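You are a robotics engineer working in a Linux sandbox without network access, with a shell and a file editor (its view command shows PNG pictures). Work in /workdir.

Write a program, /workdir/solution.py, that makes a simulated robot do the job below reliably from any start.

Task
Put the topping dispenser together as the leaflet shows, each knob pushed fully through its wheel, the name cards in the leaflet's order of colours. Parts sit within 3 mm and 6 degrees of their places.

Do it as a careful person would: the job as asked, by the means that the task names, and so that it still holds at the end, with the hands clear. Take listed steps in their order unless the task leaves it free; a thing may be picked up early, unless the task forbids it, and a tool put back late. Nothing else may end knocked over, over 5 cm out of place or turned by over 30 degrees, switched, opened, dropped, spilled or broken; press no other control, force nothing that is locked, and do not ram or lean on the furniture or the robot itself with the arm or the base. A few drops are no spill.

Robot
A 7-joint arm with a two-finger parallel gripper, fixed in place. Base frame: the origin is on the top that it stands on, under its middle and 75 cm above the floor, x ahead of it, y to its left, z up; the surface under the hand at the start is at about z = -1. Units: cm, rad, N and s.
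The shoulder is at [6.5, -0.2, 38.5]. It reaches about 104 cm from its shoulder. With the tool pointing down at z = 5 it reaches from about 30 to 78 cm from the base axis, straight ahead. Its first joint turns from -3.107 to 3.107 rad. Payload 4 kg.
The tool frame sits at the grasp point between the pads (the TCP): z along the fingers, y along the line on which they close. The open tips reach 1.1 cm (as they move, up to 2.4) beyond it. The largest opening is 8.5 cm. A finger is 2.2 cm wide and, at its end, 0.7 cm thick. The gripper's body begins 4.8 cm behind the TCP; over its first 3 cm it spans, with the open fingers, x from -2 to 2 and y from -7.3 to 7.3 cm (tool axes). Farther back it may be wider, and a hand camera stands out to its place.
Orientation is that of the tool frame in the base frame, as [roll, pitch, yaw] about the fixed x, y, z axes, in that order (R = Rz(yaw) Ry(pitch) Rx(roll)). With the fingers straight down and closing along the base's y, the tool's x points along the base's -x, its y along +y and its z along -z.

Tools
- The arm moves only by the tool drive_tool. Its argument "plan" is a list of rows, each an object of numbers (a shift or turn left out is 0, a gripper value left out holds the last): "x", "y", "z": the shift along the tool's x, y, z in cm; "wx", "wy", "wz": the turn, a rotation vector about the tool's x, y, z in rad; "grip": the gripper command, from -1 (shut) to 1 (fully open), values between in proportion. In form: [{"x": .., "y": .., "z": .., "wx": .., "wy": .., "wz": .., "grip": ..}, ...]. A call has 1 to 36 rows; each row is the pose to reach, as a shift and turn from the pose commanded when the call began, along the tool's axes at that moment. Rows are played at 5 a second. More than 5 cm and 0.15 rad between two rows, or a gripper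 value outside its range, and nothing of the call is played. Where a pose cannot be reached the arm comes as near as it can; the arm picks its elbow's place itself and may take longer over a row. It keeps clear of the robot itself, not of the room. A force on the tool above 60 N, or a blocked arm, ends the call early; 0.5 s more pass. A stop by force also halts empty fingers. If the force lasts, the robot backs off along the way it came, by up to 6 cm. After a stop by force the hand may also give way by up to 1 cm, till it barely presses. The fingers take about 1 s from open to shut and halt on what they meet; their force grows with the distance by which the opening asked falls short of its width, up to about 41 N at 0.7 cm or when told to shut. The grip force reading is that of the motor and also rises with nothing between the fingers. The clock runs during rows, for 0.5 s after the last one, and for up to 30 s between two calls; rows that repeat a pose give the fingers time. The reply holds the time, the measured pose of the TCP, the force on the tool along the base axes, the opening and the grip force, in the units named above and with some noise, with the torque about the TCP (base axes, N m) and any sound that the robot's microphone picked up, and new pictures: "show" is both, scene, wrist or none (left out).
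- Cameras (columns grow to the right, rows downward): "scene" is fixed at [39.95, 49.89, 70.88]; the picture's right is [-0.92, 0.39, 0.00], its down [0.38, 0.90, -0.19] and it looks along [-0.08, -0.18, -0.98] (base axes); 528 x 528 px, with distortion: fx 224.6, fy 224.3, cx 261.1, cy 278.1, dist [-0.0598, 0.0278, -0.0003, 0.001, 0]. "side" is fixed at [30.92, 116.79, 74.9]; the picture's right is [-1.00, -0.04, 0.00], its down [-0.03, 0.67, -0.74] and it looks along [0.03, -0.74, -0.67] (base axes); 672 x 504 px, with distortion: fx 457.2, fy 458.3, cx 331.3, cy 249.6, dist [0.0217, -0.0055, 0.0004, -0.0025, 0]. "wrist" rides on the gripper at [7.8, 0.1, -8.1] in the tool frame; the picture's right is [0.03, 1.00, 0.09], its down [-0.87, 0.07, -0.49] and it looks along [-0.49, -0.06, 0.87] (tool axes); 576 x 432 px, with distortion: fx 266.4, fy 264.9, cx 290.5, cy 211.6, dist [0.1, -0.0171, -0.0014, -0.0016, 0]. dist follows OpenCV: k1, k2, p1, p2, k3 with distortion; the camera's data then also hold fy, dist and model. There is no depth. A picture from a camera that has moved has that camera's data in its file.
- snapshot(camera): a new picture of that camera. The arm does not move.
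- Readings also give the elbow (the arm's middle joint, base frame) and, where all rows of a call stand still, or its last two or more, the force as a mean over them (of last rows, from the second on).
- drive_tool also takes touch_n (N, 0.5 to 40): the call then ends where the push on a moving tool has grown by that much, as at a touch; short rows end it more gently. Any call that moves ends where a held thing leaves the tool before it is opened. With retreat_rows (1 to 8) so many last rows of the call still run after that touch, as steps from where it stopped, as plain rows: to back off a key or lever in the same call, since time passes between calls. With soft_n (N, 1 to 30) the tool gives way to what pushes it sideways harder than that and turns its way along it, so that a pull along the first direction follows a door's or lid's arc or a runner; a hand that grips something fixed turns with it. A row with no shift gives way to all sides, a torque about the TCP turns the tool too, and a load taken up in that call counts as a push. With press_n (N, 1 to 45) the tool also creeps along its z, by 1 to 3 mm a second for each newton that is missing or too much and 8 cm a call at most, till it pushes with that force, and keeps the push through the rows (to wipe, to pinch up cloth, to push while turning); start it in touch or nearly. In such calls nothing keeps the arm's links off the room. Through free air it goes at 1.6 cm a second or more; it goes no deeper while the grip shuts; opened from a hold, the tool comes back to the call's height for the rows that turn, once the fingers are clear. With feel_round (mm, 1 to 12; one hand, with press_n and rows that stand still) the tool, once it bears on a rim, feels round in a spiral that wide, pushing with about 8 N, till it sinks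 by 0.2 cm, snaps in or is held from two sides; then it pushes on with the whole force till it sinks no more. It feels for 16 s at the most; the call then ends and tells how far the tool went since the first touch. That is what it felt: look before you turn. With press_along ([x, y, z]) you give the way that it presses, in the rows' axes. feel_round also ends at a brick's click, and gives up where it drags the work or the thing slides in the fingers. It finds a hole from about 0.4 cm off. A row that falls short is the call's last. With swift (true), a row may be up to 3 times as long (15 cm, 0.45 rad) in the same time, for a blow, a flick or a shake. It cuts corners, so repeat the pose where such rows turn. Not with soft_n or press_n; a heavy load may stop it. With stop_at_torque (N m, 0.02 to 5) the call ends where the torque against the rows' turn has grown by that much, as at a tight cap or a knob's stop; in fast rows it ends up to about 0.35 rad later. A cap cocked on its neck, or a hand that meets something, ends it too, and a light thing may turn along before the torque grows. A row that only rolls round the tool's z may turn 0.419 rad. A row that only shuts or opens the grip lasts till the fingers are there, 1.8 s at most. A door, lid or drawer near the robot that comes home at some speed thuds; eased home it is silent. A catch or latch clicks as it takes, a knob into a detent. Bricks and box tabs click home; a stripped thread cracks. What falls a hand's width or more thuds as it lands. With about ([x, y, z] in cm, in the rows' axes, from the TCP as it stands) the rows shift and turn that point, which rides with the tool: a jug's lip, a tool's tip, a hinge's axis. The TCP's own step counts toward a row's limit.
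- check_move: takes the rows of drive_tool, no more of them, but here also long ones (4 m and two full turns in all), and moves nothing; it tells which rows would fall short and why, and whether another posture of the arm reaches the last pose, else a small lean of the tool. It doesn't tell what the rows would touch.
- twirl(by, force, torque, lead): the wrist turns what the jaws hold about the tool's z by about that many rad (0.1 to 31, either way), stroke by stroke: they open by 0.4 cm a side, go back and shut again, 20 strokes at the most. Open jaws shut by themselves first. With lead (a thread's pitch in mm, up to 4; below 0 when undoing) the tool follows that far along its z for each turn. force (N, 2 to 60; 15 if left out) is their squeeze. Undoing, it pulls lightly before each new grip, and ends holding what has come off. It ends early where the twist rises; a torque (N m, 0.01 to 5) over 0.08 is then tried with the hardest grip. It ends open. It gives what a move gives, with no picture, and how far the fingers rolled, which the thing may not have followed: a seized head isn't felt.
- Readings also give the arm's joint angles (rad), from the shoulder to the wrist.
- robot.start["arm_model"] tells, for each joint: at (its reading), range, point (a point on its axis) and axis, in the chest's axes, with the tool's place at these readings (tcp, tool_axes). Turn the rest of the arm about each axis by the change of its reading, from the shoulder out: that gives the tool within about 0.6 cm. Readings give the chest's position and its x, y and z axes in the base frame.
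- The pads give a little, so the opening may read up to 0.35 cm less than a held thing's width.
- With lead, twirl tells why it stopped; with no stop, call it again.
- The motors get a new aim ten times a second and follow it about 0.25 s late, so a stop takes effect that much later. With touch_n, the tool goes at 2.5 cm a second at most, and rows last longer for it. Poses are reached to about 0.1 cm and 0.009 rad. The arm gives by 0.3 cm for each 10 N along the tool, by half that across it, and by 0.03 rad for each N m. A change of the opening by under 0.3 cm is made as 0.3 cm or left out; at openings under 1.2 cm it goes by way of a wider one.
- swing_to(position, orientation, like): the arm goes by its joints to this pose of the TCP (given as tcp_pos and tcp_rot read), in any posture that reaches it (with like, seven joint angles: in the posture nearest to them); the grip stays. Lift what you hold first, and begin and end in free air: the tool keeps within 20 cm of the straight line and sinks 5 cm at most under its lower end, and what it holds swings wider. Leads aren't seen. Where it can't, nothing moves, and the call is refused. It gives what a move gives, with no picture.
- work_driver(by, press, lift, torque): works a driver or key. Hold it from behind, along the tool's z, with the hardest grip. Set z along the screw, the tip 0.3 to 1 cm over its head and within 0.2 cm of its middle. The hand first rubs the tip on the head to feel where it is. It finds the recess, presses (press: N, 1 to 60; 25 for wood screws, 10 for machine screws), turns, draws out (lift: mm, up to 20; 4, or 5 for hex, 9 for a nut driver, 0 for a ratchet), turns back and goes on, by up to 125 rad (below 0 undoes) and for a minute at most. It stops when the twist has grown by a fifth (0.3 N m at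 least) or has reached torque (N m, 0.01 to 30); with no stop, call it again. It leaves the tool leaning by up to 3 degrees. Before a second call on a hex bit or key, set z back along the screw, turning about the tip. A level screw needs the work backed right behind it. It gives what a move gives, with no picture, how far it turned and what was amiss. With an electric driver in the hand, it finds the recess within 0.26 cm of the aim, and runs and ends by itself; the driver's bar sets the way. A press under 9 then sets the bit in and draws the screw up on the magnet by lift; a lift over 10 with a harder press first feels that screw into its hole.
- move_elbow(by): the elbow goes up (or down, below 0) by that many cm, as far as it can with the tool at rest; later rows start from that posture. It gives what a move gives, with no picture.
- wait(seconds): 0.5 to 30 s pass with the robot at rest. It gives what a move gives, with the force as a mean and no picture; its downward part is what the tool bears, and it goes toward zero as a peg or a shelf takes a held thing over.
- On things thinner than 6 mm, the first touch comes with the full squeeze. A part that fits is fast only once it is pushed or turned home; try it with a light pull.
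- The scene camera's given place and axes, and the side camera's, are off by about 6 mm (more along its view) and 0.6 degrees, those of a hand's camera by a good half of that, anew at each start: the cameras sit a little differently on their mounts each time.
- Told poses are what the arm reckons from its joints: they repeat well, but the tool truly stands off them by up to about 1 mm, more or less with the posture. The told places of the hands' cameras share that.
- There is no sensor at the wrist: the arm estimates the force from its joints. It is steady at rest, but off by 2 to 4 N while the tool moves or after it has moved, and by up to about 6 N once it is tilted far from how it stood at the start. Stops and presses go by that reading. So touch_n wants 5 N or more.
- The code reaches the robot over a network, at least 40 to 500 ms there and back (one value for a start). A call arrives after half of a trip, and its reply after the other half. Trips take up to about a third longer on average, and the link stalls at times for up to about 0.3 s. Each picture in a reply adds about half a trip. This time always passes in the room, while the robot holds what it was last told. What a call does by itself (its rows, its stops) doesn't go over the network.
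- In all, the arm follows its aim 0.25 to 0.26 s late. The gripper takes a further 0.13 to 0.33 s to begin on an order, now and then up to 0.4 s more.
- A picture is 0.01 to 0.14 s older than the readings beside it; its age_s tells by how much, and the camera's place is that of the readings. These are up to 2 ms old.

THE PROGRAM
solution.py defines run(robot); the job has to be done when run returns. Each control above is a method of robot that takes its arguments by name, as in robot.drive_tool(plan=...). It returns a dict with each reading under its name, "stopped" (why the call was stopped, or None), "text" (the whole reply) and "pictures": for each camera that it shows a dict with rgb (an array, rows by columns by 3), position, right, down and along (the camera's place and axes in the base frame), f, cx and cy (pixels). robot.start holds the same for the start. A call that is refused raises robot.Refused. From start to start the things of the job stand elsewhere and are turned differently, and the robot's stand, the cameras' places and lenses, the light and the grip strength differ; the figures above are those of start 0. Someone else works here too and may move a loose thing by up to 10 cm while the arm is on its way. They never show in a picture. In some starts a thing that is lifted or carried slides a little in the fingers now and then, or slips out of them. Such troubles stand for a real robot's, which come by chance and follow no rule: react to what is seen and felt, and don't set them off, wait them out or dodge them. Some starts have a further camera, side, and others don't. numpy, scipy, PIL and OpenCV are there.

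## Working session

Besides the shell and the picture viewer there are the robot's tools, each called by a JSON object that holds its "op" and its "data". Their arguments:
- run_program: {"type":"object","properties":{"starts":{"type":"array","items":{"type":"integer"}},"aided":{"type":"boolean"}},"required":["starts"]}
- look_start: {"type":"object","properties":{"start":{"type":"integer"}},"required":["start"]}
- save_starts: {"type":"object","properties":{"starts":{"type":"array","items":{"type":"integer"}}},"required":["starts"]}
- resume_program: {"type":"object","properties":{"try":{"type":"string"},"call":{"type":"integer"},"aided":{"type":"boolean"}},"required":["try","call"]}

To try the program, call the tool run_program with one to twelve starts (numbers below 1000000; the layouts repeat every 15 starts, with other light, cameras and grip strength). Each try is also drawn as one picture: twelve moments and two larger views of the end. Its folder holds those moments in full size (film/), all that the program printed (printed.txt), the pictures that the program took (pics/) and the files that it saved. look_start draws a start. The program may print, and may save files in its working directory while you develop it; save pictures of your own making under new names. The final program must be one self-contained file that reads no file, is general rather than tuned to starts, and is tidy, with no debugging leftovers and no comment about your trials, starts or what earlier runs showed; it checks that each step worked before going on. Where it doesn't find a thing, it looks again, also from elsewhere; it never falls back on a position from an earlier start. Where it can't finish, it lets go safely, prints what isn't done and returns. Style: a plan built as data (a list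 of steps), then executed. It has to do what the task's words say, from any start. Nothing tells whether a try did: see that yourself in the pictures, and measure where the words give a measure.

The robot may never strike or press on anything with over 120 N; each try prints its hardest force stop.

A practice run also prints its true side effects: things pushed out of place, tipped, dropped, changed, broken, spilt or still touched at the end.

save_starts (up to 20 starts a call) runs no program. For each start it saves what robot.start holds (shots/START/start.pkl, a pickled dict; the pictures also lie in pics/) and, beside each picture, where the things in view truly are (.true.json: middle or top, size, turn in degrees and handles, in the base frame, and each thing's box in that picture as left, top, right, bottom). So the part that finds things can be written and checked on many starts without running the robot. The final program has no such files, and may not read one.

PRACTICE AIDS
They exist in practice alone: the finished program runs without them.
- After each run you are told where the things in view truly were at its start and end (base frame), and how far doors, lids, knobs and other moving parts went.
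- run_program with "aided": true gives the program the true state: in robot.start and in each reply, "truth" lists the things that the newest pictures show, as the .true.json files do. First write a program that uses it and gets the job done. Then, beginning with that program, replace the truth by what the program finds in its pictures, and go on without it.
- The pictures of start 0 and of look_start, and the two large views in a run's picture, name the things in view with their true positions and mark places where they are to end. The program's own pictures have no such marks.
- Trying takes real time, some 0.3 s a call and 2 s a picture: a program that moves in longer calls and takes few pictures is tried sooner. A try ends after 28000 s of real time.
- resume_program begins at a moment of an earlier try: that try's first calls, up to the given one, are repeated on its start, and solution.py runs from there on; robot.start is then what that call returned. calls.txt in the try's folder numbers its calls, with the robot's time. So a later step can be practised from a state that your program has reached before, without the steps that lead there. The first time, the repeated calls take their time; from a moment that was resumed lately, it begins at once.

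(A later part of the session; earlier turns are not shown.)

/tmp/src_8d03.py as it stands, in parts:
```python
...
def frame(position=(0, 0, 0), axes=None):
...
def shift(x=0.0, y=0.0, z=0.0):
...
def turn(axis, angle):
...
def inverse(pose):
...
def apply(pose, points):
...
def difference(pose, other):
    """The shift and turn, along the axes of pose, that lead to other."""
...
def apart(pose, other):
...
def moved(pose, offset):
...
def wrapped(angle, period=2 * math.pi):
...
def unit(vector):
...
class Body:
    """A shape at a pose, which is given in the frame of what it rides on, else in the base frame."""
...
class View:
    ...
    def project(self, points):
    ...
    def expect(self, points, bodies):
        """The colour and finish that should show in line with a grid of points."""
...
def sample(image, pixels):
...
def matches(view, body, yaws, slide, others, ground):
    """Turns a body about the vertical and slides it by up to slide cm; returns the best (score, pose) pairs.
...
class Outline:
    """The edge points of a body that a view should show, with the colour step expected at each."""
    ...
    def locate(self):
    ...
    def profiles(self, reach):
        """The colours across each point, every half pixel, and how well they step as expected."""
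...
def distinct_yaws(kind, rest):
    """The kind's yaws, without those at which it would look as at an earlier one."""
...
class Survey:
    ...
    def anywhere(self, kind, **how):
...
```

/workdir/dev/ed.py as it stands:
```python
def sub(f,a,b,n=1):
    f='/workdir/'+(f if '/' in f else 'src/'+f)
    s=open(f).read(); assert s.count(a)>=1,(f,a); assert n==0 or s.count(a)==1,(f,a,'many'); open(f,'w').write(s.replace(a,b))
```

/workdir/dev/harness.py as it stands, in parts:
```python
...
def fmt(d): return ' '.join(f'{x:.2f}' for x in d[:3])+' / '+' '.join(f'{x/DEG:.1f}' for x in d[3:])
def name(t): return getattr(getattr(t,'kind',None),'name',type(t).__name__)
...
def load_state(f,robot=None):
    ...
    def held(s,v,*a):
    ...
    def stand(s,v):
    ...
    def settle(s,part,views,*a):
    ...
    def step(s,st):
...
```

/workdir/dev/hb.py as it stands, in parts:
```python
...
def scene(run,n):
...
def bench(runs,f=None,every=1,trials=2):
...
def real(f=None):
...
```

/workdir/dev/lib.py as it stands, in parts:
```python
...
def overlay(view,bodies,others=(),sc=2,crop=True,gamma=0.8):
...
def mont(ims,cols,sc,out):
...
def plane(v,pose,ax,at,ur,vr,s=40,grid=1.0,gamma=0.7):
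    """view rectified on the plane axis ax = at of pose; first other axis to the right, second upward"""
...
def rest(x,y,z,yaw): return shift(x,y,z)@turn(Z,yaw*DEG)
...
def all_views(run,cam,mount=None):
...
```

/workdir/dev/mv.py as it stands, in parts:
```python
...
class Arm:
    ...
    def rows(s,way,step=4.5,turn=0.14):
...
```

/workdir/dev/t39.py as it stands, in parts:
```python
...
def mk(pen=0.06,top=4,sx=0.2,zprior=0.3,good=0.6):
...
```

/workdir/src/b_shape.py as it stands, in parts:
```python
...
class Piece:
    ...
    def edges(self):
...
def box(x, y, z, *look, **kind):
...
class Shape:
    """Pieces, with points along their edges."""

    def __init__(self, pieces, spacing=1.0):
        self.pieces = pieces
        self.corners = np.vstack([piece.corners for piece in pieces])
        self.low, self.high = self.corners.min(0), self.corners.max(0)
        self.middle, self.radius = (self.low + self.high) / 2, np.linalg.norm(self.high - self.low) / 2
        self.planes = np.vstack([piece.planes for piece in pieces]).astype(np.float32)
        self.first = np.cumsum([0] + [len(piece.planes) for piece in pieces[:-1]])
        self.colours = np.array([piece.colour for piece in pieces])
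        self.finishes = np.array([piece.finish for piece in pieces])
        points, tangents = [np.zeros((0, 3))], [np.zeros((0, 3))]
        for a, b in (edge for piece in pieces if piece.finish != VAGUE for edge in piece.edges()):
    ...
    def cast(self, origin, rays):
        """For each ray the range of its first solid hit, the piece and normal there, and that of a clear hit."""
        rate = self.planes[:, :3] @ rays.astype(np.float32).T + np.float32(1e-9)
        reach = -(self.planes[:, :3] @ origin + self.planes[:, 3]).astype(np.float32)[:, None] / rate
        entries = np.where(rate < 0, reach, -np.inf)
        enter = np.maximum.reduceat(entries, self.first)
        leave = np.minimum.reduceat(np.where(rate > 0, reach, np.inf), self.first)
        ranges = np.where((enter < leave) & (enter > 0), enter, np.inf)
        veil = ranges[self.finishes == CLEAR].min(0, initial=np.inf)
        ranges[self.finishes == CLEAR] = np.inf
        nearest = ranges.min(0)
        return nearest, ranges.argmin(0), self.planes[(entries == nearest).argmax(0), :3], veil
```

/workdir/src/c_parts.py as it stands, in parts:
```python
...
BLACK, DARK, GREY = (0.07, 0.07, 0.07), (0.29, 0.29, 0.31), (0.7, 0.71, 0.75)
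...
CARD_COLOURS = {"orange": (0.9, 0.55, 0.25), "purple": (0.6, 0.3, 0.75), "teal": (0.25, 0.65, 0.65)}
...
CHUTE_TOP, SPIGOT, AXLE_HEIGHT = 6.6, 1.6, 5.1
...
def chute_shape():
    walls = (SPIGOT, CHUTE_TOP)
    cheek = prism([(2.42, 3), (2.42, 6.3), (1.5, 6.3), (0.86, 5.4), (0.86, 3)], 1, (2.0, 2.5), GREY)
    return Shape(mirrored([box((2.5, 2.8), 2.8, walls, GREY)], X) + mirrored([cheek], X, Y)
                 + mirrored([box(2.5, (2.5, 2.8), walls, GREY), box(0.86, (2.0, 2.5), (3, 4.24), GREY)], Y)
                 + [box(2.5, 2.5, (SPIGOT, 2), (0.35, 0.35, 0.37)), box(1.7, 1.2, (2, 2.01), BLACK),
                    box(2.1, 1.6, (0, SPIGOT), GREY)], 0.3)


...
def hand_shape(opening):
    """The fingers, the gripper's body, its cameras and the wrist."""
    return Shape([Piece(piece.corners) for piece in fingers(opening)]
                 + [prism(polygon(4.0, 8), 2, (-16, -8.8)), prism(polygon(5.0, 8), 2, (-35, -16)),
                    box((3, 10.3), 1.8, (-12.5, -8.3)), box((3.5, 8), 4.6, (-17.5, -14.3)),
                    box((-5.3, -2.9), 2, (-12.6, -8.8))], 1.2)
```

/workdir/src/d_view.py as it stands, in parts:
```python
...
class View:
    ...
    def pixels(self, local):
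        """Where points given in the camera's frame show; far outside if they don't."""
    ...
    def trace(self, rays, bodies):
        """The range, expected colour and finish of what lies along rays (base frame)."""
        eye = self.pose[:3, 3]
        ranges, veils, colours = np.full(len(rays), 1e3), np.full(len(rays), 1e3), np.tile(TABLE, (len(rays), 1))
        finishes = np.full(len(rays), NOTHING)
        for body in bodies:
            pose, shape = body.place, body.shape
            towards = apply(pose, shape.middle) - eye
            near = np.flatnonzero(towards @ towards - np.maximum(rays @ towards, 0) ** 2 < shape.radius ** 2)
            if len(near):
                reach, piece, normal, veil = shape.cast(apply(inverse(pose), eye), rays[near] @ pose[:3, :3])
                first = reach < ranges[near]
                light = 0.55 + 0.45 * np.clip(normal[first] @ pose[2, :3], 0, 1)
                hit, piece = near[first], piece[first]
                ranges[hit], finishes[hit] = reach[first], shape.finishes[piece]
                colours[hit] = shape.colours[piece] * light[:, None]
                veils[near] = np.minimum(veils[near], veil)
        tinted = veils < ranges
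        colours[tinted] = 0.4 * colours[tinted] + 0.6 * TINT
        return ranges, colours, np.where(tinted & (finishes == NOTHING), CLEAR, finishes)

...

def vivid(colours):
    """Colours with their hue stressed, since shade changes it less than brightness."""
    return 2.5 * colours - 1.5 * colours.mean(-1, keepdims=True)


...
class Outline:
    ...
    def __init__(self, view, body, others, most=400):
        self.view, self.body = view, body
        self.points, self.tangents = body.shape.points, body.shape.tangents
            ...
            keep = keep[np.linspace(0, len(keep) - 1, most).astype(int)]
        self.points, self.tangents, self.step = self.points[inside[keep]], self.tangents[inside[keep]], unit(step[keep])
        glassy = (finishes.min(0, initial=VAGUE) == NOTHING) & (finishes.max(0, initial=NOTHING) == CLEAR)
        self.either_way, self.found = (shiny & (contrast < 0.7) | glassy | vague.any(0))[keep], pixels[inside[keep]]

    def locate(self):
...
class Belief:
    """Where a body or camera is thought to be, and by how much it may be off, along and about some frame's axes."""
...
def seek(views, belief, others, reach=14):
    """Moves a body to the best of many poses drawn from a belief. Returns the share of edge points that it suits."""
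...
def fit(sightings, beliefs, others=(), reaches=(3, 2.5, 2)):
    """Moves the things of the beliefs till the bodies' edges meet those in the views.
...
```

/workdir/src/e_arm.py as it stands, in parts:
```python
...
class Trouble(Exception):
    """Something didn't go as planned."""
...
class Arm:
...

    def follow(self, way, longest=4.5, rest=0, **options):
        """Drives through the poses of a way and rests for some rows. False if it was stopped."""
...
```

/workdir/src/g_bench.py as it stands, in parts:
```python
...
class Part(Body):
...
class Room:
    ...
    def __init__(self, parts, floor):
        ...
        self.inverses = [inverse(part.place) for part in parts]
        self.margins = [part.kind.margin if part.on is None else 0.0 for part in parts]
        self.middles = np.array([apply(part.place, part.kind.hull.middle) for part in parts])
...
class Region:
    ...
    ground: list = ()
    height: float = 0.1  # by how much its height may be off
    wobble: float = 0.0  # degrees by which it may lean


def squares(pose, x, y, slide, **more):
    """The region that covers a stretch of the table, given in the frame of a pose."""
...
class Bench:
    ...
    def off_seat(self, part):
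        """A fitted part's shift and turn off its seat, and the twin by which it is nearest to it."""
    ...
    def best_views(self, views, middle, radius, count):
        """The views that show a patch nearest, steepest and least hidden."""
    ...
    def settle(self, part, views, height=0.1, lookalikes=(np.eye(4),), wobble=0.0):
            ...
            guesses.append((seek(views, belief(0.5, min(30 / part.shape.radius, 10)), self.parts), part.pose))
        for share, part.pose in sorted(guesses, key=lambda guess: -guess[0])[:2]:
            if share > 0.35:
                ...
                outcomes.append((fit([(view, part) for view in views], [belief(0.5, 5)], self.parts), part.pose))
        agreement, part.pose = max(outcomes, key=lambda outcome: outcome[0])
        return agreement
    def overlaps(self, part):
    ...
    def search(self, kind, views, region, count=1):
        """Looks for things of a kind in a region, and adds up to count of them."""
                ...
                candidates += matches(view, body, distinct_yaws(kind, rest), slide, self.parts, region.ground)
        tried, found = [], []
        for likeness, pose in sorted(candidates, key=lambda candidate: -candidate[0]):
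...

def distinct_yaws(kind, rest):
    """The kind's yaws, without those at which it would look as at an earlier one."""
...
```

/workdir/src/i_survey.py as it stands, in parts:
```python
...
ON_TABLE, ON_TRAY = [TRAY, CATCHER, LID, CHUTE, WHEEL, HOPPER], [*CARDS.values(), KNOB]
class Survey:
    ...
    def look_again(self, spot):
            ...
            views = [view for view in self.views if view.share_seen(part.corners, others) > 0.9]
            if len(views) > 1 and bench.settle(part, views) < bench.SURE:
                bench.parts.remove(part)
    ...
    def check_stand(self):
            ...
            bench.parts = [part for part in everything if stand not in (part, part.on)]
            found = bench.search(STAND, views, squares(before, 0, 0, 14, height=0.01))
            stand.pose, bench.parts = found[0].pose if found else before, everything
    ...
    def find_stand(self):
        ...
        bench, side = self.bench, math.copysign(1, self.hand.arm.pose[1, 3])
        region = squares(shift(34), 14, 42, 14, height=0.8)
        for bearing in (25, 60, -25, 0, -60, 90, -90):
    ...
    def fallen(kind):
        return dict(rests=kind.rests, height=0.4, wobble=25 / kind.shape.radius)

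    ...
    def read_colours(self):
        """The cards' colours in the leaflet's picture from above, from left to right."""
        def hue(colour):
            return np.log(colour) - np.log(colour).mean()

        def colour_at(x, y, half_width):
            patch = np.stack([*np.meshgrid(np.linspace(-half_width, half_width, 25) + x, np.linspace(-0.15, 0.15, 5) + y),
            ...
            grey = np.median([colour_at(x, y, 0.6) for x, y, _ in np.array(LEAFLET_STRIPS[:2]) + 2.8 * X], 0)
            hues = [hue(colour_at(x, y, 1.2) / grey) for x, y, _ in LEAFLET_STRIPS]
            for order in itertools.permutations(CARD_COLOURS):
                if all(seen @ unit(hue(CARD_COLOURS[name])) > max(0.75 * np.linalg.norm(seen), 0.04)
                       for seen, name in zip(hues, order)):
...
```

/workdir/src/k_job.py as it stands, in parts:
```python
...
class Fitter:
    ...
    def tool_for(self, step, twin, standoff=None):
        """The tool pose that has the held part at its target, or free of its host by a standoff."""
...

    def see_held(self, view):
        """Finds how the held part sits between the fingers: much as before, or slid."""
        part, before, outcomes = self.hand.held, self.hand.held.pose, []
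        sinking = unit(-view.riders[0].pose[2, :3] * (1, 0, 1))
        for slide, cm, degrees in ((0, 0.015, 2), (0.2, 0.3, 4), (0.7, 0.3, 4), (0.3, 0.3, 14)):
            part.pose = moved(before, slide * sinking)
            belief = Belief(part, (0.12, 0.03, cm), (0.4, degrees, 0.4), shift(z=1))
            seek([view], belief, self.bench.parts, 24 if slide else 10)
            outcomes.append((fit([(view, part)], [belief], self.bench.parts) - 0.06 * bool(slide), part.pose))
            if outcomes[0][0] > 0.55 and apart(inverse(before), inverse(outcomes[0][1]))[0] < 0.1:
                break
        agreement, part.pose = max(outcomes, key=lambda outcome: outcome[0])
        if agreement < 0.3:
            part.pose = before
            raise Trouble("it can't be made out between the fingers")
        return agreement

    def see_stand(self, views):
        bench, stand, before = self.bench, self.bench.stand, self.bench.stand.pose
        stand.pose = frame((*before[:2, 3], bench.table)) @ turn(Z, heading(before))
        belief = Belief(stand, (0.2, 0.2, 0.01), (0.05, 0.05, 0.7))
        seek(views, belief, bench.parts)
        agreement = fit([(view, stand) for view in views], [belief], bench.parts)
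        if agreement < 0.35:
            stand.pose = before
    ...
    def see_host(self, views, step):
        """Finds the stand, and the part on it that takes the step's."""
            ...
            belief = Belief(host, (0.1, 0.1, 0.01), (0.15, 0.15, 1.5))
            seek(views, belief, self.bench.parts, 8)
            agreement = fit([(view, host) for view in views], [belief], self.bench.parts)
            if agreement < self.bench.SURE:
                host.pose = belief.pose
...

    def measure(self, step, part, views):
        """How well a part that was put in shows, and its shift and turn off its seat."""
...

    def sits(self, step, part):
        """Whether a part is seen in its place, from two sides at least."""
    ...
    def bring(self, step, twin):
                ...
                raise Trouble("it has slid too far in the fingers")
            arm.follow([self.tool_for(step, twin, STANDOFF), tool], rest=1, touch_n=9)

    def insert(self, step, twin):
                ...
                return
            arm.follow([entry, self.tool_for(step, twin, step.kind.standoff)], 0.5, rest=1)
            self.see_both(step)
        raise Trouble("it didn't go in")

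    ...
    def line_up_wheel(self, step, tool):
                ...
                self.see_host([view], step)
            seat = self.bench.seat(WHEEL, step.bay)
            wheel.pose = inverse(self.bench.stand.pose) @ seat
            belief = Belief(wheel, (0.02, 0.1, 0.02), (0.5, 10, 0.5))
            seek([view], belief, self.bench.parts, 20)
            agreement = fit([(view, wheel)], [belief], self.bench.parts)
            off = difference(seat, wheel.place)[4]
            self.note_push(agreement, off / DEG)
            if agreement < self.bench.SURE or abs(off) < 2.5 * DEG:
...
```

```bash
cd /workdir/dev; cat > t41.py <<'E'
from hb import *
b=scene('031_start32',1038)[0].held.pose; ims=[]
for n in (1043,1047):
    h,v=scene('031_start32',n); h.held.pose=b
    o=Outline(v,h.held,h.bench.parts); c,st=o.profiles(3); px=o.locate()[1]; print(len(px))
    for i in range(0,len(px),9): print(o.points[i],o.step[i].round(1),int(o.either_way[i]),c[i,6].round(),c[i,12].round(),c[i,-7].round(),st[i].max().round(1),st[i].argmax()/2-3)
    ims.append(overlay(v,[h.held],h.bench.parts,sc=5,gamma=0.6))
mont(ims,2,1,'a.png')
E
python t41.py
```

```text
124
[-2.8 -0.2  0.1] [-0.6 -0.  -0.8] 0 [59. 51. 72.] [41. 38. 48.] [18. 20. 21.] 16.8 0.5
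[-2.8 -0.2  1.9] [-0.2  0.8 -0.6] 0 [39. 33. 47.] [30. 26. 35.] [17. 17. 20.] 3.1 0.0
[-2.7 -0.2  0. ] [0.6 0.  0.8] 0 [74. 76. 77.] [43. 39. 51.] [58. 50. 72.] 14.0 0.5
[-0.9 -0.2  0. ] [0.6 0.  0.8] 0 [53. 54. 56.] [48. 43. 58.] [61. 51. 76.] 15.6 0.0
[ 0.9 -0.2  0. ] [0.6 0.  0.8] 0 [43. 43. 46.] [40. 36. 50.] [56. 47. 72.] 19.3 0.0
[ 2.7 -0.2  0. ] [0.6 0.  0.8] 0 [50. 52. 53.] [36. 32. 43.] [55. 46. 68.] 18.1 0.0
[-1.5 -0.2  3.4] [0.6 0.3 0.7] 0 [49. 42. 62.] [43. 32. 54.] [36. 26. 48.] 0.0 -3.0
[ 0.3 -0.2  3.4] [0.6 0.3 0.7] 0 [55. 46. 68.] [44. 35. 56.] [33. 25. 41.] 0.0 -3.0
[ 2.1 -0.2  3.4] [0.6 0.3 0.7] 0 [40. 34. 48.] [37. 32. 44.] [30. 23. 35.] 0.0 -3.0
[-1.7  0.2  3.4] [-0.5  0.2 -0.8] 0 [39. 28. 52.] [53. 50. 60.] [60. 63. 63.] 0.0 -3.0
[0.1 0.2 3.4] [-0.5  0.2 -0.8] 0 [34. 25. 44.] [46. 44. 53.] [60. 62. 64.] 0.0 -3.0
[1.9 0.2 3.4] [-0.5  0.2 -0.8] 0 [31. 24. 39.] [41. 38. 46.] [50. 53. 51.] 0.0 -3.0
[ 2.8 -0.2  0.9] [ 0.2 -0.8  0.6] 0 [38. 38. 40.] [48. 43. 57.] [55. 45. 68.] 4.6 -0.5
[ 2.8 -0.2  2.7] [0.6 0.1 0.8] 0 [20. 21. 22.] [19. 18. 22.] [22. 19. 28.] 0.0 -3.0
124
[-2.8 -0.2  0.1] [0.5 0.7 0.5] 0 [52. 46. 62.] [64. 64. 71.] [71. 73. 75.] 10.0 -0.5
[-2.8 -0.2  1.9] [-0.2  0.8 -0.6] 0 [38. 33. 48.] [29. 26. 36.] [18. 18. 21.] 0.0 -3.0
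[-2.7 -0.2  0. ] [-0.5 -0.7 -0.5] 0 [72. 75. 76.] [61. 62. 69.] [52. 45. 64.] 11.0 0.5
[-0.9 -0.2  0. ] [-0.5 -0.7 -0.5] 0 [38. 38. 40.] [47. 43. 56.] [48. 39. 60.] 0.0 -3.0
[ 0.9 -0.2  0. ] [-0.5 -0.7 -0.5] 0 [39. 40. 41.] [44. 40. 52.] [48. 38. 60.] 0.0 -3.0
[ 2.7 -0.2  0. ] [-0.5 -0.7 -0.5] 0 [83. 84. 84.] [70. 68. 74.] [46. 40. 58.] 20.4 0.5
[-1.5 -0.2  3.4] [0.6 0.3 0.7] 0 [53. 44. 66.] [46. 35. 59.] [40. 28. 53.] 0.0 -3.0
[ 0.3 -0.2  3.4] [0.6 0.3 0.7] 0 [56. 45. 70.] [48. 37. 61.] [37. 27. 48.] 0.0 -3.0
[ 2.1 -0.2  3.4] [0.6 0.3 0.7] 0 [42. 34. 54.] [37. 30. 46.] [29. 21. 34.] 0.0 -3.0
[-1.7  0.2  3.4] [-0.5  0.2 -0.8] 0 [42. 28. 55.] [50. 45. 59.] [54. 57. 59.] 0.0 -3.0
[0.1 0.2 3.4] [-0.5  0.2 -0.8] 0 [40. 29. 53.] [44. 40. 50.] [49. 50. 52.] 0.0 -3.0
[1.9 0.2 3.4] [-0.5  0.2 -0.8] 0 [34. 24. 43.] [39. 36. 44.] [40. 42. 43.] 0.0 -3.0
[ 2.8 -0.2  0.9] [-0.5 -0.7 -0.5] 0 [63. 64. 65.] [54. 50. 63.] [48. 39. 63.] 8.2 0.0
[ 2.8 -0.2  2.7] [0.6 0.1 0.8] 0 [24. 24. 26.] [22. 21. 25.] [21. 17. 28.] 0.0 -3.0
```

```bash
cd /workdir/dev; cat > t40.py <<'E'
from t39 import *
import lib,inspect,textwrap
k=int(sys.argv[1]); src=textwrap.dedent(inspect.getsource(Outline.__init__))
src+='''
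    hue=(step-step.mean(1,keepdims=True))[keep]; col=np.linalg.norm(hue,axis=1)>0.13
    same=(np.linalg.norm(unit(colours[0])-unit(colours[1]),axis=1)<0.01)[keep]&(np.ptp(unit(colours[0]),axis=1)>0.35)[keep]
    self.step[col]=1.5*unit(hue[col]); self.either_way[col]=False
    if %d: self.either_way[same]=True
'''%k
exec(src,lib.__dict__); Outline.__init__=lib.__dict__['__init__']
bench(['031'],mk(),every=2); real(mk())
E
(python t40.py 0 > /tmp/o1 2>&1 &) ; python t40.py 1 > /tmp/o2 2>&1; sleep 5; cat /tmp/o1 /tmp/o2
```

```text
card 18/18 36/36 | catcher 6/6 8/12 | chute 18/18 36/36 | hopper 9/9 18/18 | lid 14/14 28/28 | wheel 19/19 38/38 69s
  031_start32 1043 0.52 0.00 0.00 -0.00 / 0.0 -0.2 -0.0 g [0.1 0.  1. ]
  031_start32 1045 0.39 -0.02 -0.00 0.00 / 0.0 -1.3 -0.0 g [0.2 0.  1. ]
  031_start32 1047 0.48 0.00 -0.00 -0.00 / 0.0 0.4 -0.0 g [0.2 0.  1. ]
  031_start35 439 0.43 -0.13 -0.02 0.07 / -0.3 15.0 0.4 g [0.3 0.  0.9]
  031_start35 441 0.42 -0.24 0.00 0.06 / -0.0 12.8 -0.0 g [0.6 0.  0.8]
  031_start35 443 0.41 -0.19 0.02 0.13 / -0.3 14.8 0.3 g [0.6 0.  0.8]
  031_start32 142 0.71 0.27 0.00 0.24 / -0.0 -1.3 -0.0 g [0.5 0.  0.9]
  031_start36 228 0.64 -0.00 -0.00 0.67 / 0.4 -0.3 0.2 g [0. 0. 1.]
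card 18/18 35/36 | catcher 6/6 8/12 | chute 18/18 36/36 | hopper 9/9 18/18 | lid 14/14 28/28 | wheel 19/19 35/38 66s
  031_start32 1043 0.67 -0.00 0.00 -0.00 / 0.0 -0.1 -0.0 g [0.1 0.  1. ]
  031_start32 1045 0.57 -0.02 -0.00 0.00 / 0.0 -1.3 -0.0 g [0.2 0.  1. ]
  031_start32 1047 0.64 0.00 -0.00 -0.00 / 0.0 0.4 -0.0 g [0.2 0.  1. ]
  031_start35 439 0.43 -0.13 -0.02 0.07 / -0.3 15.0 0.4 g [0.3 0.  0.9]
  031_start35 441 0.42 -0.24 0.00 0.06 / -0.0 12.8 -0.0 g [0.6 0.  0.8]
  031_start35 443 0.41 -0.19 0.02 0.13 / -0.3 14.8 0.3 g [0.6 0.  0.8]
  031_start32 142 0.71 0.27 0.00 0.24 / -0.0 -1.3 -0.0 g [0.5 0.  0.9]
  031_start36 228 0.64 -0.00 -0.00 0.67 / 0.4 -0.3 0.2 g [0. 0. 1.]
```

```bash
cd /workdir/dev; cat > e1.py <<'E'
from ed import sub
sub('d_view.py','''        self.points, self.tangents, self.step = self.points[inside[keep]], self.tangents[inside[keep]], unit(step[keep])
        glassy = (finishes.min(0, initial=VAGUE) == NOTHING) & (finishes.max(0, initial=NOTHING) == CLEAR)
        self.either_way, self.found = (shiny & (contrast < 0.7) | glassy | vague.any(0))[keep], pixels[inside[keep]]
''','''        self.points, self.tangents, self.found = (rows[inside[keep]] for rows in (self.points, self.tangents, pixels))
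        # An edge between strong colours is told by hue alone; one on metal or glass may step either way.
        coloured = np.linalg.norm(hue(step), axis=1) > 0.13
        glassy = (finishes.min(0, initial=VAGUE) == NOTHING) & (finishes.max(0, initial=NOTHING) == CLEAR)
        self.step = np.where(coloured[:, None], 1.5 * unit(hue(step)), unit(step))[keep]
        self.either_way = ((shiny & (contrast < 0.7) | glassy | vague.any(0)) & ~coloured)[keep]
''')
sub('d_view.py','''def vivid(colours):
    """Colours with their hue stressed, since shade changes it less than brightness."""
    return 2.5 * colours - 1.5 * colours.mean(-1, keepdims=True)
''','''def hue(colours):
    return colours - colours.mean(-1, keepdims=True)


def vivid(colours):
    """Colours with their hue stressed, since shade changes it less than brightness."""
    return colours + 1.5 * hue(colours)
''')
open('/workdir/src/d_view.py','a').write('''

def refit(views, belief, others, reach=14):
    """Seeks a body and fits it. Returns the share of edge points that agree."""
    seek(views, belief, others, reach)
    return fit([(view, belief.thing) for view in views], [belief], others)


def best(outcomes):
    """The best of some pairs of an agreement and a pose."""
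    return max(outcomes, key=lambda outcome: outcome[0])


def ranked(outcomes):
    return sorted(outcomes, key=lambda outcome: -outcome[0])
''')
sub('d_view.py','''def best(outcomes):
    """The best of some pairs of an agreement and a pose."""
    return max(outcomes, key=lambda outcome: outcome[0])


def ranked(outcomes):
''','''def ranked(outcomes):
    """Entries that begin with a score, the best first."""
''')
sub('i_survey.py','''        def hue(colour):
            return np.log(colour) - np.log(colour).mean()

''','')
sub('i_survey.py','hue(colour_at(x, y, 1.2) / grey)','hue(np.log(colour_at(x, y, 1.2) / grey))')
sub('i_survey.py','unit(hue(CARD_COLOURS[name]))','unit(hue(np.log(CARD_COLOURS[name])))')
sub('c_parts.py','box((-5.3, -2.9), 2, (-12.6, -8.8))','box((-5.6, -2.9), 2, (-12.6, -8.3))')
sub('e_arm.py','''    def follow(self''','''    def sync(self):
        """In free air the tool is at its aim: corrects an aim that was misjudged at a stop."""
        if apart(self.aim, self.pose)[0] > 0.12:
            self.aim = self.pose

    def follow(self''')
sub('g_bench.py','part.kind.margin if part.on is None else 0.0 for','part.kind.margin if part.on is None or part.kind in (HOPPER, LID) else 0.0 for')
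sub('g_bench.py','''        for share, part.pose in sorted(guesses, key=lambda guess: -guess[0])[:2]:''','''        for share, part.pose in ranked(guesses)[:2]:''')
sub('g_bench.py','''max(outcomes, key=lambda outcome: outcome[0])''','ranked(outcomes)[0]')
s=open('/workdir/src/k_job.py').read()
a=s.index('    def see_held'); b=s.index('    def see_stand')
s=s[:a]+'''    def see_held(self, view):
        """Finds how the held part sits between the fingers: much as before, or slid down and swung round."""
        def belief(aside, down, degrees):
            return Belief(part, (aside, 0.03, down), (0.4, degrees, 0.4), pads)

        part, before, others = self.hand.held, self.hand.held.pose, self.bench.parts
        sinking = unit(-view.riders[0].pose[2, :3] * (1, 0, 1))
        pads = frame(1.3 * Z, np.c_[np.cross(Y, sinking), Y, sinking])
        slid, guesses = belief(0.1, 0.3, 10), []
        outcomes = [(refit([view], belief(0.08, 0.015, 2), others, 10), part.pose)]
        if outcomes[0][0] < 0.6 or apart(inverse(before), inverse(part.pose))[0] > 0.08:
            for swing, slide in itertools.product(range(-24, 25, 6), (0.1, 0.7)):
                part.pose = pads @ shift(z=slide) @ turn(Y, swing * DEG) @ inverse(pads) @ before
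                guesses.append((seek([view], belief(0.2, 0.3, 3), others, 24), part.pose))
            for _, part.pose in ranked(guesses)[:4]:
                seek([view], belief(0.1, 0.15, 2), others, 10)
                outcomes.append((fit([(view, part)], [slid], others) - 0.06, part.pose))
        agreement, part.pose = ranked(outcomes)[0]
        if agreement < 0.3:
            part.pose = before
            raise Trouble("it can't be made out between the fingers")
        return agreement

'''+s[b:]
s=s.replace('''        belief = Belief(stand, (0.2, 0.2, 0.01), (0.05, 0.05, 0.7))
        seek(views, belief, bench.parts)
        agreement = fit([(view, stand) for view in views], [belief], bench.parts)
''','''        agreement = refit(views, Belief(stand, (0.2, 0.2, 0.01), (0.05, 0.05, 0.7)), bench.parts)
''').replace('''            seek(views, belief, self.bench.parts, 8)
            agreement = fit([(view, host) for view in views], [belief], self.bench.parts)
''','''            agreement = refit(views, belief, self.bench.parts, 8)
''')
a=s.index('    def measure'); b=s.index('    def sits')
s=s[:a]+'''    def see_wheel(self, views, wheel):
        """How well a fitted wheel shows, and how far it has spun on its axle."""
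        seat, outcomes = self.bench.seat(WHEEL, wheel.bay), []
        for spin in range(-24, 25, 12):
            wheel.pose = inverse(self.bench.stand.pose) @ seat @ turn(Y, spin * DEG)
            outcomes.append((refit(views, Belief(wheel, (0.02, 0.1, 0.02), (0.5, 5, 0.5)), self.bench.parts), wheel.pose))
        agreement, wheel.pose = ranked(outcomes)[0]
        return agreement, wrapped(difference(seat, wheel.place)[4], 60 * DEG)

    def measure(self, step, part, views):
        """How well a part that was put in shows, and its shift and turn off its seat."""
        bench, outcomes = self.bench, []
        self.see_host(views, step)
        if part.kind is WHEEL:
            self.see_wheel(views, part)
        elif part.kind is not KNOB:
            part.pose = inverse(bench.stand.pose) @ bench.seat(step.kind, step.bay) @ bench.off_seat(part)[1]
        start = part.pose
        for short, cm, degrees in ((0, 0.08, 1), (0.4, 0.25, 4), (0.9, 0.3, 5)):
            part.pose = moved(start, short * unit(np.array(step.kind.way_in, float)))
            belief = Belief(part, (cm, cm, cm / 2), degrees, part.pose @ frame(part.shape.middle))
            outcomes.append((refit(views, belief, bench.parts) - 0.04 * bool(short), part.pose))
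        agreement, part.pose = ranked(outcomes)[0]
        return agreement, bench.off_seat(part)[0]

'''+s[b:]
s=s.replace('''            seat = self.bench.seat(WHEEL, step.bay)
            wheel.pose = inverse(self.bench.stand.pose) @ seat
            belief = Belief(wheel, (0.02, 0.1, 0.02), (0.5, 10, 0.5))
            seek([view], belief, self.bench.parts, 20)
            agreement = fit([(view, wheel)], [belief], self.bench.parts)
            off = difference(seat, wheel.place)[4]
''','''            agreement, off = self.see_wheel([view], wheel)
''')
s=s.replace('''            arm.follow([self.tool_for(step, twin, STANDOFF), tool], rest=1, touch_n=9)
''','''            if not arm.follow([self.tool_for(step, twin, STANDOFF), tool], rest=1, touch_n=9):
                arm.follow([self.tool_for(step, twin, STANDOFF)], rest=1)
            arm.sync()
''').replace('''step.kind.standoff)], 0.5, rest=1)
''','''step.kind.standoff)], 0.5, rest=1)
            arm.sync()
''')
open('/workdir/src/k_job.py','w').write(s)
s=open('/workdir/src/g_bench.py').read()
a=s.index('        tried, found = [], []'); b=s.index('def distinct_yaws')
s=s[:a]+'''        distinct, found, added = [], [], []
        for likeness, pose in ranked(candidates):
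            if len(distinct) < 100 and not self.overlaps(Part(kind, pose)) and \\
                    all(cm > 0.7 or rad > 0.2 for cm, rad in (apart(pose, other) for _, other in distinct)):
                distinct.append((likeness, pose))
        for tried, (likeness, pose) in enumerate(distinct, 1):
            nearest = self.best_views(views, apply(pose, sign.middle), sign.radius, 3)
            for height, wobble in region.slacks:
                part = Part(kind, pose)
                agreement = self.settle(part, nearest, height, kind.lookalikes, wobble) - 0.06 * bool(wobble)
                found.append((agreement ** 2 * likeness, agreement, part))
            need = 0.48 if tried == len(distinct) else 0.6 if tried >= 5 + 4 * count else 1
            for _, agreement, part in ranked(found):
                if agreement > need and not self.overlaps(part) and part not in added:
                    part.merit = agreement, tried
                    added.append(part)
                    self.parts.append(part)
                    if len(added) == count:
                        return added
        return added


'''+s[b:]
s=s.replace('''    height: float = 0.1  # by how much its height may be off
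    wobble: float = 0.0  # degrees by which it may lean
''','''    slacks: tuple = ((0.1, 0),)  # pairs of how far its height may be off and by how many degrees it may lean
''')
open('/workdir/src/g_bench.py','w').write(s)
sub('i_survey.py','squares(before, 0, 0, 14, height=0.01)','squares(before, 0, 0, 14, slacks=[(0.01, 0)])')
sub('i_survey.py','14, height=0.8)','14, slacks=[(0.8, 0)])')
sub('i_survey.py','height=0.4, wobble=25 / kind.shape.radius)','slacks=[(0.05, 0), (0.4, 25 / kind.shape.radius)])')
sub('i_survey.py','bench.settle(part, views) <','bench.settle(part, views, 0.02) <')
E
python e1.py; cat > t42.py <<'E'
from harness import *
import re,collections
# replay the surveys
for run in sys.argv[1:]:
    h,S=load_state(f'/workdir/runs/{run}/mine/step0.pkl'); B=h.bench; old=list(B.parts); V=all_views(run,h.camera); sv=Survey(h); sv.views=[v for n,v in V.items() if n<=S['n']][:24]
    B.parts=[p for p in old if p.kind in (ROBOT,STAND)]; t0=time.process_time()
    sv.search([LEAFLET], lambda kind: [squares(B.stand.pose, (-30, 66), (-6, 44), 14)])
    sv.search(ON_TABLE,sv.anywhere); sv.views=[v for n,v in V.items() if n<=S['n']]; sv.search(ON_TRAY,sv.on_tray)
    print(run,f'{time.process_time()-t0:.0f}s',len(B.parts),len(old),' '.join(f"{p.kind.name.split()[-1][:4]} {p.merit[0]:.2f}"+(f'#{p.merit[1]}' if p.merit[1] not in (9,17) else '')+('' if min(np.linalg.norm(o.middle-p.middle) for o in old if o.kind is p.kind)<0.3 else '!!') for p in B.parts[2:]),flush=True)
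E
(python t42.py 030_start0 030_start1 031_start32 031_start33 > /tmp/o1 2>&1 &) ; python t42.py 031_start34 031_start35 031_start36 031_start37 > /tmp/o2 2>&1; sleep 10; cat /tmp/o1 /tmp/o2
```

```text
030_start0 73s 23 23 leaf 0.84 tray 0.68#6 catc 0.89 lid 0.91 lid 0.84 lid 0.78 chut 0.85 chut 0.84 chut 0.80 whee 0.76 whee 0.73 whee 0.58#94!! hopp 0.74 hopp 0.73 hopp 0.77 card 0.89#3 card 0.87#1 card 0.90#2 knob 0.76 knob 0.71 knob 0.64
030_start1 65s 23 23 leaf 0.92 tray 0.65 catc 0.88 lid 0.90 lid 0.89 lid 0.80 chut 0.88 chut 0.83 chut 0.84 whee 0.90 whee 0.89 whee 0.84 hopp 0.69 hopp 0.70 hopp 0.65 card 0.89#2 card 0.95#1 card 0.95#1!! knob 0.79 knob 0.76 knob 0.71
031_start32 61s 23 23 leaf 0.57#100!! tray 0.63#3 catc 0.72 lid 0.79 lid 0.78 lid 0.78 chut 0.80 chut 0.71 chut 0.78 whee 0.84 whee 0.80 whee 0.78 hopp 0.70 hopp 0.65 hopp 0.62 card 0.90#3 card 0.94#3 card 0.94#1 knob 0.79 knob 0.74 knob 0.68
031_start33 68s 23 23 leaf 0.85 tray 0.65#3 catc 0.75 lid 0.83 lid 0.81 lid 0.79 chut 0.81 chut 0.82 chut 0.76 whee 0.80 whee 0.80 whee 0.73 hopp 0.60 hopp 0.57#100 hopp 0.55#100 card 0.87#2 card 0.90#1 card 0.91#1 knob 0.79 knob 0.73 knob 0.73
031_start34 69s 23 23 leaf 0.81#10!! tray 0.74#5 catc 0.81 lid 0.88 lid 0.84 lid 0.80 chut 0.82 chut 0.84 chut 0.84 whee 0.90 whee 0.87 whee 0.85 hopp 0.76 hopp 0.68 hopp 0.74 card 0.91#3 card 0.94#2 card 0.93#1 knob 0.82 knob 0.74 knob 0.71
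031_start35 69s 22 22 leaf 0.91#12 tray 0.83#4 catc 0.83 lid 0.88 lid 0.85 lid 0.89 chut 0.86 chut 0.87 whee 0.88 whee 0.85 whee 0.83 hopp 0.67 hopp 0.72 hopp 0.68 card 0.71#3 card 0.93#2!! card 0.95#1 knob 0.83 knob 0.73 knob 0.68
031_start36 64s 23 23 leaf 0.84 tray 0.86#2 catc 0.81 lid 0.86 lid 0.91 lid 0.86 chut 0.85 chut 0.76 chut 0.79 whee 0.78 whee 0.75 whee 0.75 hopp 0.70 hopp 0.72 hopp 0.69#24 card 0.89#4 card 0.91#2 card 0.91#1 knob 0.73 knob 0.70 knob 0.70
031_start37 68s 22 23 leaf 0.94 tray 0.64#3 catc 0.89 lid 0.93 lid 0.87 lid 0.90 chut 0.89 chut 0.83 whee 0.92 whee 0.88 whee 0.82 hopp 0.76 hopp 0.78 hopp 0.73 card 0.83#3 card 0.95#1 card 0.93#1!! knob 0.78 knob 0.77 knob 0.70
```

```bash
cd /workdir/dev; cat > t43.py <<'E'
from harness import *
def dbg(run,kind,where=None,nv=24):
    h,S=load_state(f'/workdir/runs/{run}/mine/step0.pkl'); B=h.bench; old=list(B.parts); V=all_views(run,h.camera); sv=Survey(h); sv.views=[v for n,v in V.items() if n<=S['n']]; print(run,len(sv.views)); sv.views=sv.views[:nv]
    B.parts=[p for p in old if p.kind is not kind]
    for p in old:
        if p.kind is kind:
            near=B.best_views(sv.views,p.middle,kind.shape.radius,3); q=Part(kind,p.pose); a=B.settle(q,near,0.1,kind.lookalikes); print('  old',p.middle,[v.n for v in near],round(a,2),fmt(difference(p.pose,q.pose)))
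    sv.search([kind],sv.on_tray if kind in ON_TRAY else sv.anywhere)
    for p in B.of(kind): print('  new',p.middle,p.merit)
dbg('030_start0',WHEEL); dbg('031_start35',CHUTE); dbg('031_start37',CHUTE); dbg('030_start1',CARDS['teal'],nv=99); dbg('031_start35',CARDS['purple'],nv=99)
E
python t43.py; grep search ../runs/031_start3[57]/log.txt | grep chute | cut -c1-220
```

```text
030_start0 19
  old [39.068 63.411  0.927] [40, 4, 42] 0.76 -0.04 0.03 0.04 / -0.0 -0.0 -0.4
  old [37.872 70.396  0.831] [42, 4, 19] 0.75 -0.05 0.03 0.15 / -0.1 0.0 0.1
  old [37.061 80.813  0.54 ] [21, 42, 25] 0.58 -0.03 0.05 0.27 / 0.2 -0.2 0.2
  new [39.1   63.449  0.957] (0.7612484519313079, 17)
  new [37.896 70.38   0.997] (0.7307421041213185, 17)
  new [36.987 80.754  0.846] (0.5846139226005427, 78)
031_start35 79
  old [63.532 -2.409  2.493] [15, 21, 2] 0.86 -0.01 -0.01 -0.01 / -0.1 0.1 -0.0
  old [81.337  7.928  2.494] [21, 15, 54] 0.86 0.03 -0.02 -0.07 / 0.0 -0.1 0.1
  new [63.532 -2.409  2.493] (0.862092257852158, 17)
  new [81.355  7.921  2.425] (0.8667076966948595, 17)
031_start37 19
  old [25.011 47.888  2.436] [18, 16, 44] 0.89 -0.01 -0.03 -0.06 / 0.0 0.1 -0.0
  old [51.559 49.616  2.404] [20, 42, 2] 0.82 -0.02 -0.02 0.00 / 0.1 0.0 0.2
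  old [51.52  40.594  2.387] [14, 42, 20] 0.82 -0.00 -0.05 0.07 / 0.0 -0.0 -0.1
  new [25.045 47.886  2.375] (0.8921513587286245, 17)
  new [51.566 40.575  2.454] (0.8252432282781743, 17)
  new [51.585 49.605  2.404] (0.8168478285013644, 80)
030_start1 21
  old [36.738 61.019  1.612] [46, 23, 6] 0.95 0.03 -0.31 0.06 / 0.3 -0.1 -0.5
  new [37.016 60.978  1.792] (0.9472144743521275, 1)
031_start35 79
  old [60.238 18.862  1.212] [106, 94, 161] 0.94 0.02 0.03 0.15 / -0.0 0.0 -0.2
  new [60.217 18.923  1.51 ] (0.9309250096248921, 1)
../runs/031_start35/log.txt:[39 84s]  search chute [([64.0, -2.0, 2.0], [0.86, 0.76]), ([81.0, 8.0, 2.0], [0.84, 0.67])] cpu 42
../runs/031_start35/log.txt:[70 158s]  search chute [] cpu 72
../runs/031_start35/log.txt:[102 222s]  search chute [] cpu 82
../runs/031_start35/log.txt:[106 239s]  search chute [] cpu 121
../runs/031_start35/log.txt:[137 312s]  search chute [] cpu 156
../runs/031_start35/log.txt:[169 398s]  search chute [] cpu 193
../runs/031_start35/log.txt:[248 602s]  search chute [([47.0, 16.0, 2.0], [0.84, 0.66])] cpu 204
../runs/031_start37/log.txt:[40 76s]  search chute [([25.0, 48.0, 2.0], [0.86, 0.76]), ([52.0, 50.0, 2.0], [0.86, 0.61]), ([52.0, 41.0, 2.0], [0.82, 0.64])] cpu 45
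```

```bash
cd /workdir/dev; cat > t44.py <<'E'
from harness import *
def dbg(run,kind,where,nv=19):
    h,S=load_state(f'/workdir/runs/{run}/mine/step0.pkl'); B=h.bench; V=all_views(run,h.camera); sv=Survey(h); sv.views=list(V.values())[:nv]; B.parts=[p for p in B.parts if p.kind is not kind]
    reg=sv.anywhere(kind)[0]; c=[]; ims=[]
    for spot in reg.spots:
        body=Body(kind.shape,frame((*spot[:2],B.table)))
        for v in B.best_views(sv.views,apply(body.pose,kind.shape.middle),0.7*(reg.slide+kind.shape.radius),kind.glances):
            m=matches(v,body,distinct_yaws(kind,np.eye(4)),reg.slide,B.parts,reg.ground); c+=[(s,p,v.n) for s,p in m]
            if np.abs(spot[:2]-where).max()<reg.slide+1:
                print('spot',spot,v.n); q=np.int32(v.project(np.array([*where,3]))); ims.append(np.ascontiguousarray(np.pad(v.rgb,((80,80),(80,80),(0,0)))[q[1]:q[1]+160,q[0]:q[0]+160]))
    c.sort(key=lambda x:-x[0]); print(len(c),[round(x[0],2) for x in c[:100:10]])
    print([p[:2,3].round().astype(int).tolist() for s,p,n in c[:40]])
    for k,(s,p,n) in enumerate(c):
        if np.linalg.norm(p[:2,3]-where)<2.5:
            P=Part(kind,p); near=B.best_views(sv.views,P.middle,kind.shape.radius,3)
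            print(k,round(s,2),n,p[:3,3],B.overlaps(P),[v.n for v in near],round(B.settle(P,near,0.1,kind.lookalikes),2))
    return ims
mont(dbg('031_start35',CHUTE,np.array([46.6,15.7]))+dbg('031_start37',CHUTE,np.array([51.6,49.6])),4,2,'a.png')
E
python t44.py
```

```text
spot [43.912 13.88  -0.794] 17
spot [43.912 13.88  -0.794] 30
153 [0.76, 0.56, 0.51, 0.48, 0.45, 0.42, 0.41, 0.4, 0.38, 0.37]
[[64, -3], [34, 28], [81, 7], [32, 26], [37, 7], [64, -3], [42, 14], [77, 5], [32, 12], [65, -2], [23, -10], [39, 45], [22, -11], [37, 42], [34, 41], [31, 11], [43, 13], [15, 19], [-5, -17], [27, 33], [15, 16], [-7, -16], [28, 43], [46, 61], [39, 7], [50, 43], [32, 36], [32, 7], [1, -15], [24, -13], [37, -5], [37, 42], [48, 15], [19, -45], [37, 7], [23, 30], [43, 47], [30, -2], [106, 21], [-5, -17]]
32 0.47 17 [47.552 15.    -0.794] False [17, 2, 19] 0.0
spot [45.473 43.828 -0.864] 42
spot [45.473 43.828 -0.864] 44
spot [59.473 43.828 -0.864] 20
spot [59.473 43.828 -0.864] 14
191 [0.76, 0.55, 0.48, 0.45, 0.44, 0.42, 0.41, 0.4, 0.4, 0.38]
[[24, 48], [24, 49], [24, 48], [34, 25], [52, 51], [10, 73], [52, 40], [35, 25], [15, 37], [15, 23], [52, 51], [63, 77], [50, 35], [60, -24], [24, 48], [61, 48], [50, 41], [59, -35], [90, 79], [30, 4], [15, 37], [61, -19], [34, 34], [23, 5], [60, -37], [51, -1], [23, 3], [52, 42], [16, 24], [52, 51], [50, 51], [25, 51], [61, 22], [25, 22], [52, -1], [52, 48], [28, -4], [10, 23], [24, 10], [24, 12]]
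4 0.62 42 [52.473 50.828 -0.864] False [20, 42, 2] 0.0
10 0.55 20 [51.633 50.828 -0.864] False [20, 42, 2] 0.0
29 0.45 44 [52.473 50.828 -0.864] False [20, 42, 2] 0.0
30 0.45 44 [49.673 50.828 -0.864] False [42, 20, 18] 0.0
35 0.44 14 [52.473 48.308 -0.864] False [42, 20, 2] 0.0
64 0.41 18 [50.793 50.828 -0.864] False [42, 20, 2] 0.0
67 0.41 20 [52.473 50.828 -0.864] False [20, 42, 2] 0.0
91 0.38 20 [52.473 50.268 -0.864] False [20, 42, 2] 0.82
98 0.38 14 [52.473 50.828 -0.864] False [20, 42, 2] 0.0
110 0.37 20 [52.473 48.868 -0.864] False [20, 42, 2] 0.82
```

View /workdir/v/a.png

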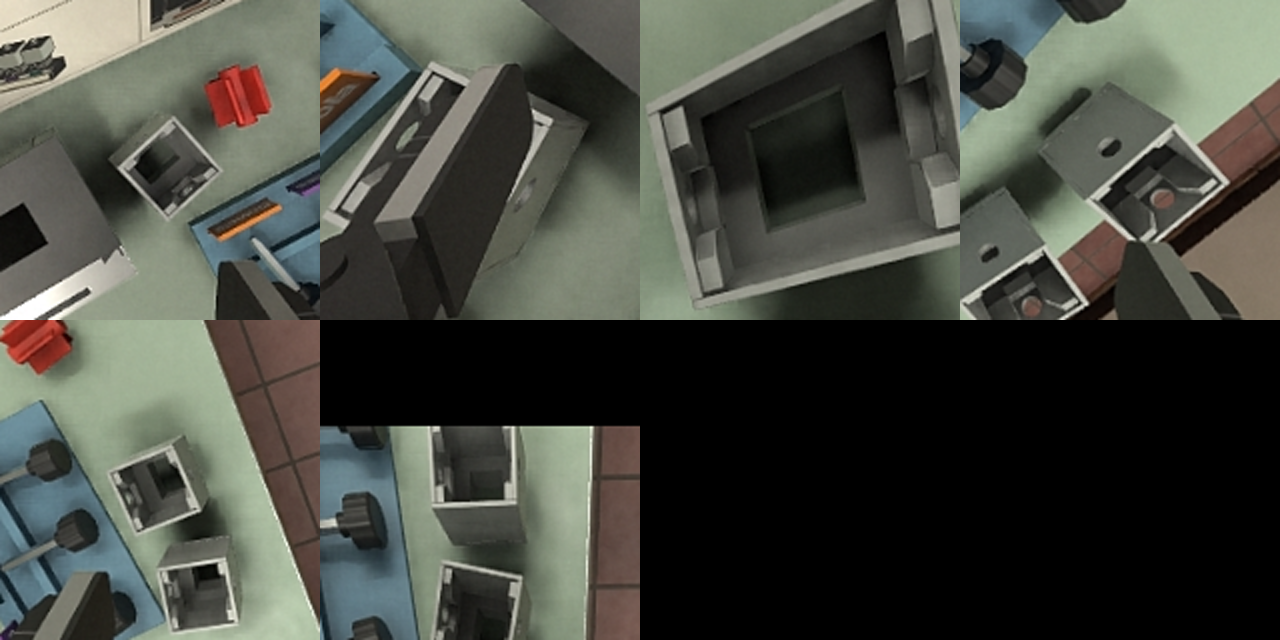

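```bash
cd /workdir/dev; python - <<'E'
from ed import sub
sub('c_parts.py','''                 + [box(2.5, 2.5, (SPIGOT, 2), (0.35, 0.35, 0.37)), box(1.7, 1.2, (2, 2.01), BLACK),
                    box(2.1, 1.6, (0, SPIGOT), GREY)], 0.3)''','''                 + [box(2.5, 2.5, (SPIGOT, 2), (0.22, 0.22, 0.22)), box(1.7, 1.2, (2, 2.01), BLACK),
                    box(2.1, 1.6, (0, SPIGOT), GREY)], 0.3, gloom=0.55)''')
sub('b_shape.py','''    """Pieces, with points along their edges."""

    def __init__(self, pieces, spacing=1.0):
        self.pieces = pieces
''','''    """Pieces, with points along their edges. Faces that look inwards get the share gloom of the light."""

    def __init__(self, pieces, spacing=1.0, gloom=1.0):
        self.pieces, self.gloom = pieces, gloom
''')
sub('b_shape.py','''the piece and normal there''','''the piece and plane there''')
sub('b_shape.py','''argmax(0), :3], veil''','''argmax(0)], veil''')
sub('d_view.py','''reach, piece, normal, veil =''','''reach, piece, plane, veil =''')
sub('d_view.py','''                light = 0.55 + 0.45 * np.clip(normal[first] @ pose[2, :3], 0, 1)
''','''                light = 0.55 + 0.45 * np.clip(plane[first, :3] @ pose[2, :3], 0, 1)
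                light[plane[first] @ (*shape.middle, 1) > 1] *= shape.gloom
''')
E
sed -i '/print(\[p\[:2,3\].round/d; s/print(.spot.,spot,v.n); //' t44.py; python t44.py
```

```text
164 [0.78, 0.58, 0.52, 0.49, 0.47, 0.43, 0.43, 0.41, 0.39, 0.38]
41 0.47 17 [46.992 15.84  -0.794] False [17, 2, 19] 0.81
209 [0.8, 0.58, 0.49, 0.46, 0.45, 0.44, 0.43, 0.42, 0.41, 0.4]
3 0.68 42 [52.473 50.828 -0.864] False [20, 42, 2] 0.0
12 0.54 20 [51.913 50.828 -0.864] False [20, 42, 2] 0.0
15 0.52 44 [52.473 50.828 -0.864] False [20, 42, 2] 0.85
22 0.49 44 [49.673 50.828 -0.864] False [42, 20, 18] 0.0
40 0.45 20 [52.473 50.548 -0.864] False [20, 42, 2] 0.85
45 0.44 14 [52.473 48.308 -0.864] False [42, 20, 2] 0.0
48 0.44 18 [50.513 50.828 -0.864] False [42, 20, 2] 0.0
66 0.42 20 [52.473 50.828 -0.864] False [20, 42, 2] 0.0
93 0.4 20 [52.473 48.028 -0.864] False [42, 20, 2] 0.0
```

```bash
cd /workdir/dev; cat > t45.py <<'E'
from harness import *
def dbg(run,kind,where,ns,nv=19):
    h,S=load_state(f'/workdir/runs/{run}/mine/step0.pkl'); B=h.bench; V=all_views(run,h.camera); B.parts=[p for p in B.parts if p.kind is not kind]
    best=[]
    for yaw in range(0,180,10):
        P=Part(kind,rest(*where,B.table,yaw)); best.append((B.settle(P,B.best_views(list(V.values())[:nv],P.middle,4,3)),P))
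    P=ranked(best)[0][1]; ims=[]
    for n in ns:
        v=V[n]; t=np.arange(-8,8,0.14); pts=P.middle+np.stack([*np.meshgrid(t,t),np.zeros((len(t),)*2)],-1)
        a=sample(v.levelled,v.project(pts)); b=v.expect(pts,[P]+B.parts+v.riders)[0]
        ims.append(np.uint8(np.clip(np.vstack([a,b]),0,1)*255))
    return ims
mont(dbg('031_start35',CHUTE,(46.6,15.7),(17,2,19))+dbg('031_start37',CHUTE,(51.6,49.6),(20,42,44,14)),7,1.8,'a.png')
E
python t45.py
```

```text
(no output)
```

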